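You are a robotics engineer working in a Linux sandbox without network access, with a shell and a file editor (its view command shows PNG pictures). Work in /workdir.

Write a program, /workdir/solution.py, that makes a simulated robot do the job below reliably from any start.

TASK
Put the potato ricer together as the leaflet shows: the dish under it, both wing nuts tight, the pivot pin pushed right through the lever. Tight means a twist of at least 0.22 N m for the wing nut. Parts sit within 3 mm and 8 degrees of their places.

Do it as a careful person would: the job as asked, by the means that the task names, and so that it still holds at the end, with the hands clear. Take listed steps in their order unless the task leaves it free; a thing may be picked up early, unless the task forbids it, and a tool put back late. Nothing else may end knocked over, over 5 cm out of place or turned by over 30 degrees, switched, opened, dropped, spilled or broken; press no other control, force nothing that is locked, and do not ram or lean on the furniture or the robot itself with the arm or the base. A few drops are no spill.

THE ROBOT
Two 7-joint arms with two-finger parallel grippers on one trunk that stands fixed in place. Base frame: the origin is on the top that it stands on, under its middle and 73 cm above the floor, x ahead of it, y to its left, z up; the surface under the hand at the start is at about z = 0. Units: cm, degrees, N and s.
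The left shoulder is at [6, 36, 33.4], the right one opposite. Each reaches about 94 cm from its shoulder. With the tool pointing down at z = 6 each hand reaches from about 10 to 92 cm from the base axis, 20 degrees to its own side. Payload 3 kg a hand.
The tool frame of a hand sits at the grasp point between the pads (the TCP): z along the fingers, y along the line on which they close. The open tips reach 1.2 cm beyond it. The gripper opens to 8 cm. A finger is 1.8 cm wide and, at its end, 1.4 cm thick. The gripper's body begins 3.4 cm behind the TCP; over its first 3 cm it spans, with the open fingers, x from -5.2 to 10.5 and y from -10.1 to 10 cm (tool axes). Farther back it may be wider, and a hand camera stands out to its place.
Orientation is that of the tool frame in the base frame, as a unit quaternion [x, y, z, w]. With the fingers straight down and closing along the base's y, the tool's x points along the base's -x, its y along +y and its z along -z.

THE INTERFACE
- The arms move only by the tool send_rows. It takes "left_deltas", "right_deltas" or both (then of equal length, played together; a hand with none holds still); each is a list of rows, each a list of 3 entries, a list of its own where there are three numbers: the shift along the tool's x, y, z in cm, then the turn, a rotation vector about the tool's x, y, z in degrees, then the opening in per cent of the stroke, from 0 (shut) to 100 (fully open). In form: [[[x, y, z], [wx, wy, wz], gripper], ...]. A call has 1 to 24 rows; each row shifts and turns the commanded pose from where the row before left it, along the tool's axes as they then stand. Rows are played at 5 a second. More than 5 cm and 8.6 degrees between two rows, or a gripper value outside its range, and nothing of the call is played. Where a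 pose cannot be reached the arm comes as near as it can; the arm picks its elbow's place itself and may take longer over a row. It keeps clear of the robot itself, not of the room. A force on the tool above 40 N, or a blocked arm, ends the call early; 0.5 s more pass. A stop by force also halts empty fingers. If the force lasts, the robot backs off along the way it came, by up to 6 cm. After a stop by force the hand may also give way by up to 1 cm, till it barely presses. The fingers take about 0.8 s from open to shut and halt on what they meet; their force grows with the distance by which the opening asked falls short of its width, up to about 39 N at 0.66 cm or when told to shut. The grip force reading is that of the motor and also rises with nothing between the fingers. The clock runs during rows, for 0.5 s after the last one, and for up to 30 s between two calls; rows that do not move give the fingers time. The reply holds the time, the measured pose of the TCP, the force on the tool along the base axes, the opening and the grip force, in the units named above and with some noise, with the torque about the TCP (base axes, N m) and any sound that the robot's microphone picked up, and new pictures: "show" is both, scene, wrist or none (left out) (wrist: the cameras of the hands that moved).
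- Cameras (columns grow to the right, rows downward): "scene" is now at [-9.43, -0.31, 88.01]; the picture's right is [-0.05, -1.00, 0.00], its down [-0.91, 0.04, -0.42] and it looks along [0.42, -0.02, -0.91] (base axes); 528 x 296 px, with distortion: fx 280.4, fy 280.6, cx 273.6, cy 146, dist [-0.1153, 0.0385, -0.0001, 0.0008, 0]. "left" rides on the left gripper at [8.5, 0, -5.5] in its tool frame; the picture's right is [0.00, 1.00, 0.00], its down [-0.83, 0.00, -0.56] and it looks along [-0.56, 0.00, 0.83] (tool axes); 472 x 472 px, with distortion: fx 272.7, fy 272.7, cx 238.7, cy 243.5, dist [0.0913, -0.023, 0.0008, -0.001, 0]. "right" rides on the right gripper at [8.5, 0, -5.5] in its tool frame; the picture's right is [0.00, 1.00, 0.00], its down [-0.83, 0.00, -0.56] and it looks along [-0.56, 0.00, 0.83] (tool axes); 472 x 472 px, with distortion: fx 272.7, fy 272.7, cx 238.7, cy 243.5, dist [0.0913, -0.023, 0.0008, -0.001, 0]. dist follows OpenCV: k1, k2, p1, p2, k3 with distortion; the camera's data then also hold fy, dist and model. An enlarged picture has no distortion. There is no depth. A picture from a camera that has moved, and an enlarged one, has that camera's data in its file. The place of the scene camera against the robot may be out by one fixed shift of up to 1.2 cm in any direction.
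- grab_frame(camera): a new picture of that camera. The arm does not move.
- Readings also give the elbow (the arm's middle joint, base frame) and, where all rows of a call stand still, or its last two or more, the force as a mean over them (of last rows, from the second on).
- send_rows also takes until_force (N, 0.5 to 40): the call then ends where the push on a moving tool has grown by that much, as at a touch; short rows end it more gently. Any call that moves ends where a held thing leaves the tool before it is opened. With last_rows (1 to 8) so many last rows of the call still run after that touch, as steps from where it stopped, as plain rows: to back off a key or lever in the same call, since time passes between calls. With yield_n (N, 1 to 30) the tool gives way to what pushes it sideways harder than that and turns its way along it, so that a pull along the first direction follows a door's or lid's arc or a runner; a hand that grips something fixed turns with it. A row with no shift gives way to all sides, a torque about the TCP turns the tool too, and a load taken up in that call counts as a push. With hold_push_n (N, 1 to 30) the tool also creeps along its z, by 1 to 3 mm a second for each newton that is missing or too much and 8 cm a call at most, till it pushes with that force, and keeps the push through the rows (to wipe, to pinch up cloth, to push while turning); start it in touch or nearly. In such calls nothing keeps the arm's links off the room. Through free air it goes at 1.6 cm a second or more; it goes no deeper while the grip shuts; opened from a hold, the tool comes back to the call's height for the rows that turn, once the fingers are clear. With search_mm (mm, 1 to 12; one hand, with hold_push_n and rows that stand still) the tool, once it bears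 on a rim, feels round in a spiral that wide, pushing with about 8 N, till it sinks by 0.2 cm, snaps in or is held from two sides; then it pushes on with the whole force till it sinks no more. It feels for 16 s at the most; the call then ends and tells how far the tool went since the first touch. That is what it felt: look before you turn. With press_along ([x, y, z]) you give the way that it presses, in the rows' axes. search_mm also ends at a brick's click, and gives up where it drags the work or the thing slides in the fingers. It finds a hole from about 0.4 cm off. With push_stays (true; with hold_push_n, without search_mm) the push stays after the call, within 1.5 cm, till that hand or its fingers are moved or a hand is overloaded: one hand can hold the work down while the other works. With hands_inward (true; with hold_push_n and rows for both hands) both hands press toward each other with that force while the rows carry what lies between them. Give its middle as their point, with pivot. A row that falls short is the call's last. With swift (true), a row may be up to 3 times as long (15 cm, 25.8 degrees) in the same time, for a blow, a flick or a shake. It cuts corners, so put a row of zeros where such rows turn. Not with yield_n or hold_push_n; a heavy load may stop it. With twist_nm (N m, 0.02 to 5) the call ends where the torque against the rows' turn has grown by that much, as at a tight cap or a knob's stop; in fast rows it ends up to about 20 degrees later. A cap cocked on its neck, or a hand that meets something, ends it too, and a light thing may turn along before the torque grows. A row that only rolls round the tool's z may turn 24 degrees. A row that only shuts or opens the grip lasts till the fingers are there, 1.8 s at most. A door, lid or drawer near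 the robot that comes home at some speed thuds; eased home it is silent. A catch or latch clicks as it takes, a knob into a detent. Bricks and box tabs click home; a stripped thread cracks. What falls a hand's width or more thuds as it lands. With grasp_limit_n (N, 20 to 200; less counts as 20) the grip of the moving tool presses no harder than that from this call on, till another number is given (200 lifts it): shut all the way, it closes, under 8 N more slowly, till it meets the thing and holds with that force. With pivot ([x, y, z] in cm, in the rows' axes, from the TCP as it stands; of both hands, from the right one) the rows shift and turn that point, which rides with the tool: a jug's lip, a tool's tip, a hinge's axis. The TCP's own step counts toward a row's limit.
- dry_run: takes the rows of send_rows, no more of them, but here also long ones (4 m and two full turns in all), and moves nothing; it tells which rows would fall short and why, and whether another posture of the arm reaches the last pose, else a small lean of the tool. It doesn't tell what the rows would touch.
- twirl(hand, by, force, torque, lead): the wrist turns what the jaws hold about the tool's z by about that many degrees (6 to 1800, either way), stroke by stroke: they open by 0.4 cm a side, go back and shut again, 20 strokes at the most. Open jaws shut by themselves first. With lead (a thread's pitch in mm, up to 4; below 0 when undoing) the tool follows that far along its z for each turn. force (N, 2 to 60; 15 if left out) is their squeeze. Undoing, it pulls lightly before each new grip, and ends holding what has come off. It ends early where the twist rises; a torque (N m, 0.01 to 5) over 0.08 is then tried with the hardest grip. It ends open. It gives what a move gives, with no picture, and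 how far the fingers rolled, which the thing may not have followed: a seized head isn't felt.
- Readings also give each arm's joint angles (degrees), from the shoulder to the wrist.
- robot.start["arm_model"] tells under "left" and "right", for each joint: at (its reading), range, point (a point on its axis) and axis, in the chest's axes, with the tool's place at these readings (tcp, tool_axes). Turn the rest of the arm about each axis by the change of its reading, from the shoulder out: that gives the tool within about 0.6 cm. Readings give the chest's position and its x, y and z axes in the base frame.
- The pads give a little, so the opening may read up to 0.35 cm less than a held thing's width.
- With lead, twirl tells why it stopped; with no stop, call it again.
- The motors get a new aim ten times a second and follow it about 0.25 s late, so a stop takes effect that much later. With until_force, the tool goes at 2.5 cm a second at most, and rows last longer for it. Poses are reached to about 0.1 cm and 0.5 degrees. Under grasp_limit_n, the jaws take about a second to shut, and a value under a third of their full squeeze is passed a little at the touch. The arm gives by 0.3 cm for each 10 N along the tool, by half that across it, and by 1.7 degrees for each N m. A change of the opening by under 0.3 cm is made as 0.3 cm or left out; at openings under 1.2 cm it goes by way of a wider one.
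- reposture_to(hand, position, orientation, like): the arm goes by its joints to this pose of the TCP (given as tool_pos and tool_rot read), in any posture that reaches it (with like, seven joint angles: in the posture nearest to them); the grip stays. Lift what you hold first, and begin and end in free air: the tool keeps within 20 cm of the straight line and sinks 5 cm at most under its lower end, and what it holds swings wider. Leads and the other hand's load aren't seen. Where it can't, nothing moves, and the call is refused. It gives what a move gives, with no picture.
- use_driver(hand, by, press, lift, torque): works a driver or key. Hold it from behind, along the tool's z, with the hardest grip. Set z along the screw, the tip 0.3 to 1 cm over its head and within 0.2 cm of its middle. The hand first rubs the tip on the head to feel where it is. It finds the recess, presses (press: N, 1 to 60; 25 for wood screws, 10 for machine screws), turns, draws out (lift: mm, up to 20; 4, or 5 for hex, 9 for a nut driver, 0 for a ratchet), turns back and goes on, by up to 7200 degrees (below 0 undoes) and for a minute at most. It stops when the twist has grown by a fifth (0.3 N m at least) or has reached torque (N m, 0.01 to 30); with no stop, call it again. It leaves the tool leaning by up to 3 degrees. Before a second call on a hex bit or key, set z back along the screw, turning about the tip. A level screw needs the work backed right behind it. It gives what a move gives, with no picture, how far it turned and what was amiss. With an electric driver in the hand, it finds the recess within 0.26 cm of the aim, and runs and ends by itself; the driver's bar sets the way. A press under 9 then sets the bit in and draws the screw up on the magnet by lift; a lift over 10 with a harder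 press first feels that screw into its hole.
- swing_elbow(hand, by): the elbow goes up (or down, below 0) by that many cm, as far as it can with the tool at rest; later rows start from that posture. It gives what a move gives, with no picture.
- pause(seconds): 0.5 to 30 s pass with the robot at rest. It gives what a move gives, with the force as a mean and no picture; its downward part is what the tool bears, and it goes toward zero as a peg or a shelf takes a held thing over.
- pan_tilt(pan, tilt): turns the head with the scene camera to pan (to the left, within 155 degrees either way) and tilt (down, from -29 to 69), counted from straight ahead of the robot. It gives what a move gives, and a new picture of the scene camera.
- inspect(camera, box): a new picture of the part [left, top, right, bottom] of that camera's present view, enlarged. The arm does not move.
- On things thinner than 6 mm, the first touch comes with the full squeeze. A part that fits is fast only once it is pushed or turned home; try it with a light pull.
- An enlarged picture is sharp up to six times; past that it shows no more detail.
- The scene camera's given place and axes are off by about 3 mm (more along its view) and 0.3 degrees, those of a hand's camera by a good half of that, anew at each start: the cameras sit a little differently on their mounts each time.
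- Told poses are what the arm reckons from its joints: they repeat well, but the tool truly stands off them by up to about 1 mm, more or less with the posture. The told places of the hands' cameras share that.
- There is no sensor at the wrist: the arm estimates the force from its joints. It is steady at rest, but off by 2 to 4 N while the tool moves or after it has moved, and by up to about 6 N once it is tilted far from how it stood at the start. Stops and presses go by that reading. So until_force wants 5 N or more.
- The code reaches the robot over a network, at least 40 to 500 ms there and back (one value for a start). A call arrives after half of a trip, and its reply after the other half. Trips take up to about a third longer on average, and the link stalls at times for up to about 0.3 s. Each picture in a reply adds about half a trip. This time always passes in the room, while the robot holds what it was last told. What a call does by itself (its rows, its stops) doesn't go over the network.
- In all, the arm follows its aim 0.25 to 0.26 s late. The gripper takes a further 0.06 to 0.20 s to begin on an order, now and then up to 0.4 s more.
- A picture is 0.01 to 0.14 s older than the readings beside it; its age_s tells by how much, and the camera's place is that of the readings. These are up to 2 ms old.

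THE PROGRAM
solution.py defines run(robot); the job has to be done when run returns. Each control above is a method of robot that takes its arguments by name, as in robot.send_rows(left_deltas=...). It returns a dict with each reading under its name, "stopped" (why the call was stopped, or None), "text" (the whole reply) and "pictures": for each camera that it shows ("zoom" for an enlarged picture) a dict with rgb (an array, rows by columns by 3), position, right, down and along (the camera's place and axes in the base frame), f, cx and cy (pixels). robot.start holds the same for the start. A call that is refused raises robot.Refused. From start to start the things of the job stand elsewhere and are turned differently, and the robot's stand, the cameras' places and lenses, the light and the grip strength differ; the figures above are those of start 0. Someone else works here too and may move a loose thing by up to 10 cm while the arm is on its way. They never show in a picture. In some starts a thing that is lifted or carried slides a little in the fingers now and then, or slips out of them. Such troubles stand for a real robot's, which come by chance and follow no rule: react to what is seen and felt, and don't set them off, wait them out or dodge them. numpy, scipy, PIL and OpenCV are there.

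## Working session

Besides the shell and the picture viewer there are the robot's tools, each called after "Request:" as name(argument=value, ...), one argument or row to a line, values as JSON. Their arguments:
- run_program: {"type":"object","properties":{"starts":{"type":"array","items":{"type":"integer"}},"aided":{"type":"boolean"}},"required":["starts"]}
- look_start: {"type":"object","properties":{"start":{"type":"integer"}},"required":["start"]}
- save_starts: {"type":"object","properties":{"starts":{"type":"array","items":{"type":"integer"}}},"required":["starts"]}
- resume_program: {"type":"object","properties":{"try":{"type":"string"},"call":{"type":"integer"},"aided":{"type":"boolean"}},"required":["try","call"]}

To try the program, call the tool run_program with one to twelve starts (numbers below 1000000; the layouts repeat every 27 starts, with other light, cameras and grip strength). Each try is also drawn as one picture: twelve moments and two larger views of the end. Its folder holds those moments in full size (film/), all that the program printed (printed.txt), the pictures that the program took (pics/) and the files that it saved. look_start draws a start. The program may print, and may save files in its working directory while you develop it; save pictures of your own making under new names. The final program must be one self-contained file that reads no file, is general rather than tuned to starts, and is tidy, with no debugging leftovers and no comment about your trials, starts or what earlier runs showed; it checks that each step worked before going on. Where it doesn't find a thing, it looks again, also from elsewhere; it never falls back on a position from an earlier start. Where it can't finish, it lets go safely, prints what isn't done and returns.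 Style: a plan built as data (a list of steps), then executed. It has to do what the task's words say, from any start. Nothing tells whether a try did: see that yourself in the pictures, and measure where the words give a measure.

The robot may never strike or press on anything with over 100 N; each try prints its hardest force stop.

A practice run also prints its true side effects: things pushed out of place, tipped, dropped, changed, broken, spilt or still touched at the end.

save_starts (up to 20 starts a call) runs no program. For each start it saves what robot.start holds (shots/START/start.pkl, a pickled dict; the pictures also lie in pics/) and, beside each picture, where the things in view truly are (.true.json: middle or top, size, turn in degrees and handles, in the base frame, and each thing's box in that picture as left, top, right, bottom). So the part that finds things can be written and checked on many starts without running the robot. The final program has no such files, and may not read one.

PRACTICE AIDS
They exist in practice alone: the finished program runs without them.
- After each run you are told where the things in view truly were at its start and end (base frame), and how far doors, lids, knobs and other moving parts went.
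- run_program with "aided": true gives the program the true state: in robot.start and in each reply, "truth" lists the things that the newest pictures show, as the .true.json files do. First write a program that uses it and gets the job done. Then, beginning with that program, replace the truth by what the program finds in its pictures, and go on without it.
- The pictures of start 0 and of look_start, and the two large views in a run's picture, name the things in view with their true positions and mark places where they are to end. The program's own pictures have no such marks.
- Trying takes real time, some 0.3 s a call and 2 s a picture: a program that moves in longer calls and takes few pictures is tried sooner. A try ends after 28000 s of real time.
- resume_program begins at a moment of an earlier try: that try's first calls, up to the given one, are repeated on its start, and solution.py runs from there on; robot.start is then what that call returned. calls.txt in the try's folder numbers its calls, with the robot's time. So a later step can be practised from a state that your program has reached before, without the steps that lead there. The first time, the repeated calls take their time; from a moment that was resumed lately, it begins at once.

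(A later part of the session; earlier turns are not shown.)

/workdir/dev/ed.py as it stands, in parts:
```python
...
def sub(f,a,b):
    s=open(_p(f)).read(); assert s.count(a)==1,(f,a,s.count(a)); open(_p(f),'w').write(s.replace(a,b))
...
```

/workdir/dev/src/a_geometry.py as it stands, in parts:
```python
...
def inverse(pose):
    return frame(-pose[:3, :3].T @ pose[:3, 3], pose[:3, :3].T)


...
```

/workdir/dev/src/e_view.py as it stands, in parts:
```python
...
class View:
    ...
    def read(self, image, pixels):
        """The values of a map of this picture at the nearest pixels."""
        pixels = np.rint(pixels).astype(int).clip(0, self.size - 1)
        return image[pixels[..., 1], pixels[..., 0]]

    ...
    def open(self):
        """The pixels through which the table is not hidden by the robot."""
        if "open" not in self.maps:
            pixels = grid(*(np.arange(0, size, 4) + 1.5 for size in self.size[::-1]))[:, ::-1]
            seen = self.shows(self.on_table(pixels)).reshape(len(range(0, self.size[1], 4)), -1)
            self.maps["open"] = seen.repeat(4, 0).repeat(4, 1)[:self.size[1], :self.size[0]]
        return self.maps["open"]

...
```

```bash
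cd /workdir && wc -l dev/src/* && grep -n "arm.grasp" dev/src/*.py | head -40 && cat dev/build.sh
```

```text
   265 dev/src/a_geometry.py
   100 dev/src/b_models.py
   105 dev/src/c_arm.py
   279 dev/src/d_space.py
   213 dev/src/e_view.py
   206 dev/src/f_find.py
   173 dev/src/g_robot.py
   253 dev/src/h_eyes.py
   262 dev/src/i_hands.py
   357 dev/src/j_job.py
  2213 total
dev/src/i_hands.py:52:    return off_table(pose @ (arm.grasp.pose if arm.grasp.rough else inverse(arm.hold)), arm.grasp.opening)
dev/src/i_hands.py:129:        arm.grasp = grasp
dev/src/i_hands.py:155:            way = Space(self.room, arm.side, [arm.held]).from_above(ends, goal.hover, arm.grasp.opening)
dev/src/i_hands.py:159:            if arm.grasp.rough or self.eyes.gauge_hold(arm):
dev/src/i_hands.py:190:        arm.grip(arm.grasp.opening)
dev/src/i_hands.py:259:            if arm and not arm.grasp.rough and self.bring(arm, goal):
dev/src/j_job.py:182:            arm.grip(arm.grasp.opening)
dev/src/j_job.py:201:        grip, arm.grasp = inverse(seat) @ end, grasp
cd /workdir; cat dev/src/*.py "$@" > solution.py; python3 -m py_compile solution.py && wc -l solution.py
```

```bash
cd /workdir && cat dev/src/j_job.py
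```

```text
# ---------------------------------------------------------------- the steps

Site = namedtuple("Site", "cost post path in_way")
HOVER = 3.5
THREAD_PITCH = 0.125
NUT_SEAT = SHOULDER_HEIGHT + 1
TURNING_HEIGHT = NUT_SEAT + 1.7
TIGHT = 0.75
PIN_SEAT = PIVOT @ shift(1.17, 0, -1)
PINNED_WIDTH = 4.82
TRIES = 8


def trail(pose, post, goal):
    """The poses that the stand goes through when it is drawn by one post, trailing on its far edge."""
    lead, tail, poses = carry(pose, post * X), carry(pose, -np.sign(post) * 9.5 * X), [pose]
    for point in np.linspace(lead, goal, 2 + int(length(goal - lead) / 2))[1:]:
        heading = unit(point - tail)
        tail = point - heading * (POST + 9.5)
        along = heading * np.sign(post)
        poses.append(flat(*(point - heading * POST)[:2], np.degrees(np.arctan2(along[1], along[0]))))
    return poses


def footprint(path, border=0.0):
    plate = grid(np.linspace(-1, 1, 16) * (9.5 + border), np.linspace(-1, 1, 10) * (5.75 + border), [0])
    return np.vstack([carry(pose, plate) for pose in path])


class Job:
    """The steps of the assembly."""

    def __init__(self, robot):
        self.room = Room()
        self.body = Body(robot, self.room)
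        self.arms = {side: Arm(self.body, side) for side in SIDES}
        self.eyes = Eyes(self.body, self.arms)
        self.hands = Hands(self.room, self.arms, self.eyes)

    def get_ready(self):
        """Take the hands up and out of the way, and check their cameras."""
        self.body.call("pan_tilt", pan=0, tilt=HEAD_TILT)
        for side, arm in self.arms.items():
            out = (arm.pose[:3, 3] - SHOULDER * MIRROR[side]) * (1, 1, 0)
            raised = shift(z=40 - arm.pose[2, 3]) @ arm.pose
            arm.attempt(raised, frame(unit(out) * min(0, 45 - length(out))) @ raised)
        for arm in sorted(self.arms.values(), key=lambda each: abs(each.pose[1, 3])):
            arm.rest()
            arm.calibrate()

    def survey(self):
        self.eyes.survey()

    def sites(self):
        """The places to which the stand could be drawn, the best first."""
        stand, found = self.room.stand, []
        fixed = cKDTree(np.vstack([self.room.clutter, FIXTURES.cloud, self.room.leaflet.cloud()])[:, :2])
        margin = min(3, fixed.query(footprint([stand.pose])[:, :2])[0].min() - 0.3)
        for post, bend, distance in itertools.product((-POST, POST), range(-40, 41, 10), range(0, 40, 2)):
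            goal = carry(stand.pose, post * X + np.sign(post) * distance * rotation(Z, bend) @ X)
            path = trail(stand.pose, post, goal) if distance else [stand.pose]
            swept = cKDTree(footprint(path)[:, :2])
            if fixed.query(swept.data)[0].min() > margin:
                in_way = [each for each in self.room.loose()
                          if distance and swept.query(each.cloud()[:, :2])[0].min() < 1.6]
                x = path[-1][0, 3]
                cost = (reach_penalty(carry(path[-1], np.outer((-POST, POST), X))).sum() + 4 * len(in_way)
                        + 1.5 * max(0, 25 - x, x - 31) + abs(bend) / 20 + distance / 20)
                found.append(Site(cost, post, path, in_way))
        return sorted(found, key=lambda site: site.cost)

    def place_stand(self):
        """Draw the stand to where both hands can work on it, clearing its way first."""
        stand = self.room.stand
        for _ in range(12):
            site, holder = self.sites()[0], self.hands.holder()
            print("site", round(site.cost, 1), site.path[-1][:2, 3], round(yaw_of(site.path[-1])), [each.name for each in site.in_way])  # DEBUG
            in_way = [holder.held] if holder else [each for each in self.room.loose() if each.lost] + site.in_way
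            if in_way:
                first = min(in_way, key=lambda each: length(each.pose[:2, 3] - site.path[-1][:2, 3]))
                self.hands.put_aside(first, footprint(site.path, 2))
            elif self.draw_stand(site):
                stand.pose = stand.nearest(stand.pose, self.room.leaflet.pose)
                return
        raise Trouble("the stand could not be brought within reach")

    def draw_stand(self, site):
        """Take the stand by a stud and draw it along; tells whether it has come to its site."""
        stand, expected, paths = self.room.stand, self.room.stand.pose, []
        for flip, pitch in itertools.product((90, 270), PITCHES[:5]):
            grip = shift(site.post, 0, STUD_HEIGHT - 0.8) @ turn(Z, flip) @ DOWN @ turn(Y, pitch)
            poses = [shift(z=7) @ stand.pose] + site.path[::3] + site.path[-1:]
            paths.append(((pitch / 10) ** 2, [pose @ grip for pose in poses]))
        arm, (_, first, *_) = self.hands.reach(paths, 3.5, [stand])
        grasp = Grasp(0, inverse(stand.pose) @ first, 0.75, 3.5)
        if self.eyes.locate(arm, stand) and apart(expected, stand.pose)[0] < 2:
            if len(site.path) == 1:
                return True
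            path = [stand.pose @ inverse(expected) @ pose @ grasp.pose for pose in site.path]
            arm.move(shift(z=7) @ path[0])
            self.hands.straddle(arm, stand, path[0])
            self.hands.close_on(arm, stand, grasp)
            arm.attempt(*[shift(z=0.8) @ pose for pose in path], path[-1], stride=1)
            stand.pose = level(arm.pose @ inverse(grasp.pose))
            arm.grip(grasp.opening)
            arm.withdraw()
            if self.eyes.locate(arm, stand):
                return apart(site.path[-1], stand.pose)[0] < 4
        self.eyes.seek(stand)
        return False

    def next_part(self, name, seat):
        holder, place = self.hands.holder(), carry(self.room.stand.pose, seat[:3, 3])
        if holder and (holder.held.name != name or holder.regrip):
            self.hands.put_aside(holder.held)
        elif holder:
            return holder.held
        return min((each for each in self.room.loose() if each.name == name),
                   key=lambda each: length(each.pose[:3, 3] - place))

    def fit_part(self, name, seat, entry, guide, fall=0.0, slack=0.3):
        """Lower a part on to its seat, aiming by a guide. It first meets the others at the height of entry, is let go
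        at the height of fall over its seat, and may slide on by itself if it stops within slack of that."""
        stand, thing = self.room.stand, self.next_part(name, seat)
        release = shift(z=fall) @ seat
        depth, least = entry - release[2, 3], POOR_MATCH
        arm = self.hands.fetch(thing, Goal(thing.alike(stand.pose @ release), depth + HOVER))
        try:
            for attempt in itertools.count():
                hover = arm.pose
                self.eyes.gauge_stand(arm, *guide)
                short = self.hands.lower(arm, stand.pose @ release, depth, feel=not fall and slack < 1)
                if self.eyes.gauge_hold(arm) and short < (slack if attempt else 0.3):
                    break
                arm.move(shift(z=hover[2, 3] - arm.pose[2, 3]) @ arm.pose, stride=1)
                if attempt == 2 or not self.eyes.gauge_hold(arm):
                    arm.regrip = attempt == 2
                    raise Trouble(f"the {name} does not go down to its seat")
        except Slip:
            least = CLEAR_MATCH * 0.8
        self.hands.let_go(arm, thing, stand.pose @ seat)
        self.eyes.check_seat(arm, thing, min(slack + fall, depth), least)
        thing.fitted = True

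    def tighten(self, post):
        """Turn the wing nut on a post down until it is tight."""
        nut = min(self.room.named("nut"), key=lambda each: length((each.pose - self.room.stand.pose @ post)[:2, 3]))
        grasp = grasps("nut")[0]._replace(opening=4.8)
        firsts = [flat(*nut.pose[:2, 3], yaw, TURNING_HEIGHT) @ DOWN for yaw in range(0, 360, 20)]
        paths = [(0, [shift(z=7) @ first] + [first @ turn(Z, roll) for roll in range(0, 211, 30)]) for first in firsts]
        arm, (_, first, *_) = self.hands.reach(paths, grasp.opening, [nut])
        arm.move(shift(z=4) @ first)
        self.eyes.gauge_nut(arm, nut)
        first = frame((*nut.pose[:2, 3], TURNING_HEIGHT), first[:3, :3])
        roll = yaw_of(inverse(first) @ nut.pose @ grasp.pose) % 180
        arm.move(*[shift(z=4) @ first @ turn(Z, angle) for angle in (roll / 2, roll)])
        self.hands.straddle(arm, nut, first @ turn(Z, roll))
        self.hands.close_on(arm, nut, grasp)
        self.wind(arm, first, roll)
        arm.roll(-15, 5)
        arm.grip(grasp.opening)
        arm.move(shift(z=4) @ arm.pose, stride=1)
        self.eyes.gauge_nut(arm, nut)
        if nut.pose[2, 3] > NUT_SEAT + 0.35:
            raise Trouble("the wing nut is not down on the bridge")

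    def wind(self, arm, first, roll):
        """Turn the gripped wing nut half a turn at a time, from a roll beyond the first tool pose, till it is tight.
        Each new grip is taken halfway toward where the nut has drawn the hand."""
        for _ in range(24):
            stopped = arm.roll(180 - roll, 15, THREAD_PITCH, twist_nm=0.3)
            print("stroke", _, stopped, arm.pose[:3, 3], arm.reading("moment"), arm.reading("wrist_force"), arm.width)  # DEBUG
            roll, drawn = 180, arm.pose
            if stopped:
                arm.roll(-15, 5)
                if arm.roll(45, 2.5, twist_nm=TIGHT):
                    print("top up", arm.reading("moment"), arm.width, mark())  # DEBUG
                    return
                roll = (yaw_of(inverse(first) @ arm.pose) + 45) % 360 - 45
            arm.grip(arm.grasp.opening)
            if roll > 160:
                roll -= 180
                if arm.roll(-180, 22.5, twist_nm=0.6):
                    raise Trouble("the fingers caught on something beside the wing nut")
            centre = np.r_[(drawn + arm.pose)[:2, 3] / 2, TURNING_HEIGHT]
            arm.send([arm.row(np.r_[carry(inverse(arm.pose), centre), 0, 0, 0])])
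            arm.grip(0)
            if not 0.4 < arm.width < 2.9:
                raise Trouble("the fingers lost the wing nut")
        raise Trouble("the wing nut does not get tight")

    def line_up_lever(self):
        """Slide the lever along its slots till its eye is in line with the holes in the bridge."""
        lever, grasp = self.room.named("lever")[0], grasps("lever")[0]
        seat = self.room.stand.pose @ SEATS["lever"]
        paths = [(each.cost, [seat @ shift(0, 1.5, rise) @ each.pose for rise in (5, 0)])
                 for each in grasps("lever") if each.width == grasp.width and each.cost < 10]
        arm, (_, end) = self.hands.reach(paths, grasp.opening, [lever])
        grip, arm.grasp = inverse(seat) @ end, grasp
        for _ in range(4):
            self.eyes.gauge_stand(arm, *BY_BRIDGE)
            self.eyes.gauge_lever(arm, lever)
            seat = self.room.stand.pose @ SEATS["lever"]
            error = (inverse(seat) @ lever.pose)[1, 3]
            if abs(error) < 0.15:
                return
            start, end = seat @ grip, seat @ shift(y=-error) @ grip
            arm.move(shift(z=4) @ start)
            self.hands.straddle(arm, lever, start)
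            self.hands.close_on(arm, lever, grasp)
            arm.attempt(shift(z=0.3) @ start, shift(z=0.3) @ end, end, stride=0.3, until_force=TOUCH)
            self.hands.let_go(arm, lever, seat @ shift(y=(arm.pose - end)[:3, 3] @ seat[:3, 1]))
        raise Trouble("the eye of the lever does not line up")

    def start_pin(self):
        """Put the pivot pin through the near cheek of the bridge and on into the lever's eye."""
        bridge, pin = self.room.named("bridge")[0], self.next_part("pin", PIN_SEAT)
        arm = self.hands.fetch(pin, Goal([bridge.pose @ PIN_SEAT @ shift(3)], HOVER))
        for _ in range(3):
            hover = arm.pose
            self.eyes.gauge_stand(arm, *BY_BRIDGE)
            end, way = bridge.pose @ PIN_SEAT @ inverse(arm.hold), -bridge.pose[:3, 0]
            start = frame(-2.9 * way) @ end
            arm.move(shift(z=2) @ start, start, stride=1)
            short = self.hands.insert(arm, end, way, True)
            if short < 1.1:
                self.hands.let_go(arm, pin, bridge.pose @ PIN_SEAT @ shift(max(0, short)))
                pin.fitted = True
                return
            arm.move(frame(way * (short - 2.9)) @ arm.pose, stride=0.5)
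            arm.move(hover, stride=1)
            self.eyes.gauge_hold(arm)
        arm.regrip = True
        raise Trouble("the pin does not go into its hole")

    def press_pin(self):
        """Squeeze the pin home between the fingers, one on its head and one behind the far cheek."""
        bridge, pin = self.room.named("bridge")[0], self.room.named("pin")[0]
        if not pin.fitted:
            self.start_pin()
        middle = 0.96 + (inverse(bridge.pose @ PIN_SEAT) @ pin.pose)[0, 3] / 4
        grips = [(pitch, PIVOT @ shift(middle, 0, 0.2) @ turn(Z, flip) @ DOWN @ turn(Y, pitch))
                 for flip in (90, 270) for pitch in PITCHES[:5]]
        paths = [((pitch / 10) ** 2, [shift(z=rise) @ bridge.pose @ grip for rise in (6, 0)]) for pitch, grip in grips]
        arm, (_, end) = self.hands.reach(paths, FULL_OPENING, [pin])
        grip = inverse(bridge.pose) @ end
        self.eyes.gauge_stand(arm, *BY_BRIDGE)
        arm.move(shift(z=6) @ bridge.pose @ grip)
        self.hands.straddle(arm, pin, bridge.pose @ grip)
        arm.grip(0)
        self.body.call("pause", seconds=1)
        short = arm.width - PINNED_WIDTH
        print("pressed", arm.width, arm.reading("wrist_force"), mark())  # DEBUG
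        arm.grip(FULL_OPENING)
        if short < -0.6:
            pin.fitted, pin.lost = False, True
            raise Trouble("the pin has dropped out")
        pin.pose = bridge.pose @ PIN_SEAT @ shift(max(0, short))
        if short > 0.22:
            raise Trouble("the pin is not home")

    def clear_hands(self):
        for arm in self.arms.values():
            arm.rest()

    def back_off(self):
        """After trouble, take the hands up from the work, and remember where they failed."""
        for arm in self.arms.values():
            if arm.task is not None:
                self.room.mishaps.append((arm.side, arm.task))
            with contextlib.suppress(Trouble):
                if arm.way_out and not arm.held:
                    arm.grip(min(FULL_OPENING, max(arm.opening, arm.width + 2)))
                arm.withdraw()

    def perform(self, step):
        """Do one step, beginning it anew after trouble, with narrower margins if there was no room."""
        self.room.caution = 1.0
        for left in range(TRIES - 1, -1, -1):
            for arm in self.arms.values():
                arm.task = None
            try:
                return step.action(self, **step.arguments)
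            except Trouble as trouble:
                print(f"While trying to {step.title}: {trouble}.")
                if isinstance(trouble, NoRoom):
                    self.room.caution = max(0.25, self.room.caution / 2)
                self.back_off()
                if not left:
                    raise

    def give_up(self):
        """Put down what is held, if need be on what lies right under it, and take the hands away."""
        for let_go in (self.hands.put_aside, self.hands.set_down):
            with contextlib.suppress(Trouble):
                if self.hands.holder():
                    let_go(self.hands.holder().held)
        with contextlib.suppress(Trouble):
            self.clear_hands()


# ---------------------------------------------------------------- the plan

Step = namedtuple("Step", "title action arguments")
SEATS = {name: shift(z=height) for name, height in dict(
    stand=0, posts=0, dish=1.5, cradle=7.05, sieve=7.4, barrel=7.7, plunger=7.7, bridge=SHOULDER_HEIGHT).items()}
SEATS["lever"] = SEATS["bridge"] @ PIVOT @ inverse(LEVER_EYE)
BY_BRIDGE = ("bridge", SEATS["bridge"])


def fitting(title, name, entry, guide, **more):
    return Step(title, Job.fit_part, dict(name=name, seat=SEATS[name], entry=entry, guide=(guide, SEATS[guide]), **more))


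def threading(title, name, post, height, **more):
    return Step(title, Job.fit_part,
                dict(name=name, seat=shift(z=height) @ post, entry=STUD_HEIGHT, guide=("post", post), **more))


PLAN = [
    Step("get ready", Job.get_ready, {}),
    Step("find the parts", Job.survey, {}),
    Step("set the stand within reach", Job.place_stand, {}),
    fitting("put the dish in its ring", "dish", 1.8, "stand"),
    threading("slip on the first spacer", "spacer", POSTS[0], 1.5, fall=9.3, slack=4.0),
    threading("slip on the second spacer", "spacer", POSTS[1], 1.5, fall=9.3, slack=4.0),
    fitting("slide the cradle down the posts", "cradle", STUD_HEIGHT, "posts", slack=7.5),
    fitting("put the sieve in the cradle", "sieve", 8.0, "cradle"),
    fitting("put the barrel in the sieve", "barrel", 9.3, "sieve"),
    fitting("put the plunger in the barrel", "plunger", 13.6, "barrel", slack=4.5),
    fitting("put the bridge on the posts", "bridge", 18.5, "posts"),
    threading("put on the first wing nut", "nut", POSTS[0], 17.55),
    Step("tighten the first wing nut", Job.tighten, dict(post=POSTS[0])),
    threading("put on the second wing nut", "nut", POSTS[1], 17.55),
    Step("tighten the second wing nut", Job.tighten, dict(post=POSTS[1])),
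    fitting("lay the lever in the bridge", "lever", 20.6, "bridge", slack=0.9),
    Step("line up the eye of the lever", Job.line_up_lever, {}),
    Step("put the pivot pin in", Job.start_pin, {}),
    Step("press the pivot pin home", Job.press_pin, {}),
    Step("take the hands away", Job.clear_hands, {}),
]


def run(robot):
    job = Job(robot)
    for index, step in enumerate(PLAN):
        if checkpoint(job, index, step):  # DEBUG
            continue  # DEBUG
        try:
            job.perform(step)
        except Trouble:
            job.give_up()
            print(f"Not done: {'; '.join(each.title for each in PLAN[index:])}.")
            return
    print("The potato ricer is put together.")
```

```bash
cd /workdir && python3 - <<'E'
exec(open('/workdir/dev/ed.py').read())
sub('j_job', "grip, arm.grasp = inverse(seat) @ end, grasp", "grip = inverse(seat) @ end") if False else None
E
cat dev/ed.py; sed -i 's/grip, arm.grasp = inverse(seat) @ end, grasp/grip = inverse(seat) @ end/' dev/src/j_job.py; bash dev/build.sh dev/rec.py; cat dev/src/i_hands.py
```

```text
def _p(f): return '/workdir/dev/src/'+f+('' if f.endswith('.py') else '.py')
def sub(f,a,b):
    s=open(_p(f)).read(); assert s.count(a)==1,(f,a,s.count(a)); open(_p(f),'w').write(s.replace(a,b))
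def cut(f,a,b,new):
    s=open(_p(f)).read(); i=s.index(a); j=s.index(b,i+1) if b else len(s); open(_p(f),'w').write(s[:i]+new+s[j:])
2283 solution.py


# ---------------------------------------------------------------- carrying

Grasp = namedtuple("Grasp", "cost pose width opening rough", defaults=[False])
Goal = namedtuple("Goal", "poses hover rough", defaults=[False])
Carry = namedtuple("Carry", "cost grasp way")
TOUCH = 7.0
TIP_GAP = 0.25
PITCHES = (0, -15, 15, -30, 30, -45, 45, -60, 60)
NOWHERE = np.zeros((0, 3))


def off_table(pose, opening, gap=TIP_GAP):
    """A tool pose, raised as far as the fingertips need."""
    return shift(z=max(0, gap - tip_height(pose, opening))) @ pose


@functools.lru_cache(None)
def grasps(name, rough=False):
    """The ways to hold a part, with or without the rough ones, the handiest first."""
    model, found = MODELS[name], []
    for grip in GRIPS[name] + ROUGH_GRIPS.get(name, []) * rough:
        cost, yaw, point, lean, width, opening = grip
        flips = (0,) if model.symmetry != 1 and not any(point[:2]) else (0, 180)
        for flip, pitch in itertools.product(flips, (0,) if name in LEDGES else PITCHES):
            pose = turn(Z, yaw) @ frame(point) @ turn(X, lean) @ DOWN @ turn(Z, flip) @ turn(Y, pitch)
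            pose = off_table(pose, opening, LEDGES.get(name, TIP_GAP)) if abs(lean) < 45 else pose
            if box_gap(HAND_BOXES, carry(inverse(pose), model.cloud)).min() > 0.25:
                found.append(Grasp(cost + 2 * (pitch / 15) ** 2, pose, width, opening, grip not in GRIPS[name]))
    return sorted(found, key=lambda grasp: grasp.cost)


def stances(thing, grasp):
    """The tool poses in which a part can be gripped from above as it lies, each with the part's pose in the hand."""
    found = []
    flips = [np.eye(4)] + [flip for name, flip in FLIPS.items() if name == thing.name]
    for pose in (each for flip in flips for each in thing.alike(thing.pose @ flip)):
        exact = pose @ grasp.pose
        if exact[2, 2] < -0.4 and abs(exact[2, 1]) < 0.42:
            end = off_table(exact, grasp.opening)
            passing = (shift(z=rise) @ end for rise in (0, 1, 2, 3))
            if end[2, 3] < exact[2, 3] + 0.8 and (tilt_of(pose) < 20 or all(
                    box_gap(finger_boxes(grasp.opening), carry(inverse(each), thing.cloud())).min() > 0.1
                    for each in passing)):
                found.append((end, inverse(end) @ pose))
    return found


def delivery(arm, pose):
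    """The tool pose that brings the held part to a pose; one that swivels is left to level itself on the table."""
    return off_table(pose @ (arm.grasp.pose if arm.grasp.rough else inverse(arm.hold)), arm.grasp.opening)


def reach_penalty(points, near=36.0, far=68.0):
    """By how much points on the table lie out of easy reach, for each arm."""
    radii = np.array([length((points - SHOULDER * MIRROR[side])[..., :2]) for side in SIDES])
    return np.clip(near - radii, 0, None) + np.clip(radii - far, 0, None)


class Hands:
    """Picks parts up and puts them down."""

    def __init__(self, room, arms, eyes):
        self.room, self.arms, self.eyes = room, arms, eyes

    def holder(self):
        return next((arm for arm in self.arms.values() if arm.held), None)

    def plan(self, thing, goal, skip=()):
        """The arm, grasp and way down that serve best to take a part and bring it to its goal, if any; or None."""
        spaces = {side: Space(self.room, side, [thing, *skip]) for side in SIDES}
        plan = Carry(np.inf, None, None)
        for grasp, side in itertools.product(grasps(thing.name, goal is None or goal.rough), SIDES):
            if grasp.cost + 2 >= plan.cost:
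                break
            ends = [end for end, _ in stances(thing, grasp)]
            hover = 5.5 + max([0] + [thing.cloud()[:, 2].max() - end[2, 3] for end in ends])
            there = spaces[side].from_above(ends, hover, grasp.opening)
            if there and grasp.cost + there.cost < plan.cost:
                back = there._replace(cost=0) if goal is None else spaces[side].from_above(
                    [pose @ grasp.pose for pose in goal.poses], goal.hover, grasp.opening)
                if back and grasp.cost + there.cost + back.cost < plan.cost:
                    plan = Carry(grasp.cost + there.cost + back.cost, grasp, there)
        print("plan", thing.name, plan.way and plan.way.side, round(plan.cost, 1), plan.grasp and plan.grasp.cost)  # DEBUG
        return plan if plan.way else None

    def start_on(self, way, opening):
        """Bring a hand to hover over the end of a way, with the other one out of its way: the arm."""
        self.arms[other(way.side)].rest()
        self.arms[way.side].enter(way, opening)
        return self.arms[way.side]

    def reach(self, paths, opening, skip):
        """Bring a hand to the start of the best of some paths, each a cost and tool poses: the arm and those poses."""
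        spaces = [Space(self.room, side, skip) for side in SIDES]
        ways = [(cost, space.follow(poses, opening)) for space in spaces for cost, poses in paths]
        way = cheapest(way._replace(cost=way.cost + cost) for cost, way in ways if way)
        if way is None:
            raise NoRoom(f"no hand reaches the {skip[0].name}")
        arm = self.start_on(way._replace(poses=way.poses[:2]), opening)
        arm.task = way.poses[-1]
        return arm, way.poses

    def aim(self, thing, goal):
        """Bring a hand right over a part: the arm, its grasp and its stance; None if there is no way."""
        for _ in range(6):
            if thing.lost:
                self.eyes.seek(thing)
            plan = self.plan(thing, goal)
            if plan is None:
                return None
            grasp, (*_, above, planned) = plan.grasp, plan.way.poses
            arm = self.start_on(plan.way, grasp.opening)
            for end, hold in stances(thing, grasp) if self.eyes.locate(arm, thing) else []:
                poses = [shift(z=above[2, 3] - planned[2, 3]) @ end, end]
                if np.less(apart(planned, end), (2.5, 9)).all() and Space(self.room, arm.side, [thing]).follow(
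                        poses, grasp.opening):
                    arm.move(poses[0])
                    return arm, grasp, (end, hold)
        raise Trouble(f"found no way to take the {thing.name}")

    def straddle(self, arm, thing, end):
        arm.task = end
        if not arm.attempt(end, stride=0.5, until_force=10) and arm.pose[2, 3] > end[2, 3] + 0.25:
            raise Trouble(f"the fingers met something on the way to the {thing.name}")

    def close_on(self, arm, thing, grasp):
        arm.grasp = grasp
        arm.grip(0)
        print("grip", thing.name, arm.width, arm.reading("finger_force"))  # DEBUG
        if abs(arm.width - grasp.width) > min(0.6, 0.6 * grasp.width):
            arm.grip(grasp.opening)
            raise Trouble(f"the fingers did not close properly on the {thing.name}")

    def take(self, thing, goal):
        """Pick a part up so that it can be brought to its goal: the arm that holds it, or None if none can."""
        aimed = self.aim(thing, goal)
        if aimed is None:
            return None
        arm, grasp, (end, hold) = aimed
        self.straddle(arm, thing, end)
        if not self.eyes.still_there(arm, thing):
            raise Trouble(f"the {thing.name} was not seen between the fingers")
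        self.close_on(arm, thing, grasp)
        arm.held, arm.hold, arm.regrip = thing, hold, False
        arm.withdraw()
        self.eyes.gauge_hold(arm)
        return arm

    def bring(self, arm, goal):
        """Bring the held part to hover over its goal; tells whether there is a way."""
        for _ in range(3):
            ends = [delivery(arm, pose) for pose in goal.poses]
            way = Space(self.room, arm.side, [arm.held]).from_above(ends, goal.hover, arm.grasp.opening)
            if way is None:
                return False
            self.start_on(way, 0)
            if arm.grasp.rough or self.eyes.gauge_hold(arm):
                return True
        raise Trouble(f"the {arm.held.name} does not stay still in the fingers")

    def insert(self, arm, end, way, feel):
        """Push the held part gently along a way till the tool is at its end, feeling round for the hole where it is
        stopped, if asked to; tells how far it stayed short."""
        def short():
            return (end - arm.pose)[:3, 3] @ way

        for _ in range(8):
            before = short()
            arm.attempt(frame(-way * before) @ end, frame(way * 0.25) @ end, stride=0.3, until_force=TOUCH)
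            print("lower", arm.held.name, round(short(), 2), (arm.pose - end)[:3, 3], arm.reading("wrist_force"), mark())  # DEBUG
            if short() > 0.3 and feel:
                arm.send([arm.row()] * 2, hold_push_n=TOUCH, search_mm=3, press_along=(way @ arm.pose[:3, :3]).tolist())
                print("felt", arm.held.name, round(short(), 2), (arm.pose - end)[:3, 3], arm.reading("wrist_force"), mark())  # DEBUG
                end = frame(way * short()) @ arm.pose
            if short() < 0.3 or short() > before - 0.3 or feel:
                break
        return short()

    def lower(self, arm, seat, entry, feel=False):
        """Lower the held part to its seat, gently from the height of entry over it on; tells how far it stayed short."""
        end = delivery(arm, arm.held.nearest(seat, arm.held.pose))
        arm.move(shift(z=entry + 0.5) @ end, stride=1)
        return self.insert(arm, end, -Z, feel)

    def let_go(self, arm, thing, pose):
        arm.held = None
        self.room.put(thing, thing.nearest(pose, thing.pose))
        arm.grip(arm.grasp.opening)
        arm.move(shift(z=4) @ arm.pose if abs(arm.pose[2, 1]) < 0.5 else arm.pose @ shift(z=-4), stride=1)

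    def free_places(self, thing, keep_clear):
        """Upright poses on the table where a part is out of the way and in easy reach, the best first."""
        taken = np.vstack([self.room.unusable, keep_clear, FIXTURES.cloud]
                          + [each.cloud() for each in self.room.present(thing)])
        tree = cKDTree(taken[:, :2])
        spots = grid(np.arange(8.0, 62, 2), np.arange(-70.0, 71, 2), [0])
        spots = spots[(self.room.wall_gap(spots) > 8 + thing.model.radius) & (tree.query(spots[:, :2])[0] > 3)]
        turns = range(0, 360 // thing.model.symmetry, 45) if thing.model.symmetry else [0]
        poses = [flat(x, y, yaw_of(thing.pose) + yaw) for x, y, _ in spots for yaw in turns]
        gaps = np.array([tree.query(carry(pose, thing.model.cloud[::5])[:, :2])[0].min() for pose in poses])
        places = np.array(poses)[:, :3, 3]
        reach = reach_penalty(places)
        costs = ((reach + reach_penalty(thing.pose[None, :3, 3]) / 2).min(0) + reach.max(0).clip(0, 20) / 4
                 + 2 * np.clip(6 - gaps, 0, None) + length(places - thing.pose[:3, 3]) / 30
                 + np.clip(22 - length(places - self.room.stand.pose[:3, 3]), 0, None) / 2
                 + np.clip(18 + thing.model.radius - places[:, 0], 0, None))
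        chosen = []
        for index in np.argsort(costs):
            if gaps[index] > 2.5 and all(max(np.divide(apart(poses[index], each), (6, 60))) > 1 for each in chosen):
                chosen.append(poses[index])
                if len(chosen) == 8:
                    break
        return chosen

    def uncover(self, thing, keep_clear):
        """Move the neighbours that keep the hands from a part."""
        if thing.lost:
            self.eyes.seek(thing)
        near = sorted((each for each in self.room.loose() if each is not thing and not each.lost),
                      key=lambda each: length(each.pose[:3, 3] - thing.pose[:3, 3]))[:4]
        sets = (group for count in range(3) for group in itertools.combinations(near, count))
        for group in sets:
            if self.plan(thing, None, group) and all(self.plan(each, None) for each in group):
                for each in group:
                    self.put_aside(each, np.vstack([keep_clear, carry(level(thing.pose), circle(10, 0, 2)[:, :3])]))
                return
        if self.room.caution < 1:
            self.eyes.doubt(thing)
        raise NoRoom(f"no hand can get at the {thing.name}")

    def put_aside(self, thing, keep_clear=NOWHERE):
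        """Stand a part on a free spot of the table."""
        if not self.holder():
            self.uncover(thing, keep_clear)
        for place in self.free_places(thing, keep_clear):
            goal = Goal(thing.alike(place), 6.0, rough=True)
            arm = self.holder() or self.take(thing, goal)
            if arm and self.bring(arm, goal):
                if self.lower(arm, place, 1.5) < 1.5:
                    self.let_go(arm, thing, place)
                    print("aside", thing.name, place[:2, 3])  # DEBUG
                    return
                arm.withdraw()
        raise NoRoom(f"found no place to put the {thing.name} down")

    def set_down(self, thing):
        """Lower the held part straight down till it rests on something, and let it go."""
        arm = self.holder()
        arm.way_out = arm.pose[2, 3]
        arm.attempt(shift(z=-thing.cloud()[:, 2].min()) @ arm.pose, stride=0.5, until_force=TOUCH)
        self.let_go(arm, thing, thing.pose)

    def fetch(self, thing, goal):
        """Bring a part to hover over its goal, by way of the table if it takes another grasp: the arm that holds it."""
        for _ in range(3):
            arm = self.holder() or self.take(thing, goal)
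            if arm and not arm.grasp.rough and self.bring(arm, goal):
                return arm
            self.put_aside(thing)
        raise NoRoom(f"found no way to bring the {thing.name} to its place")
```

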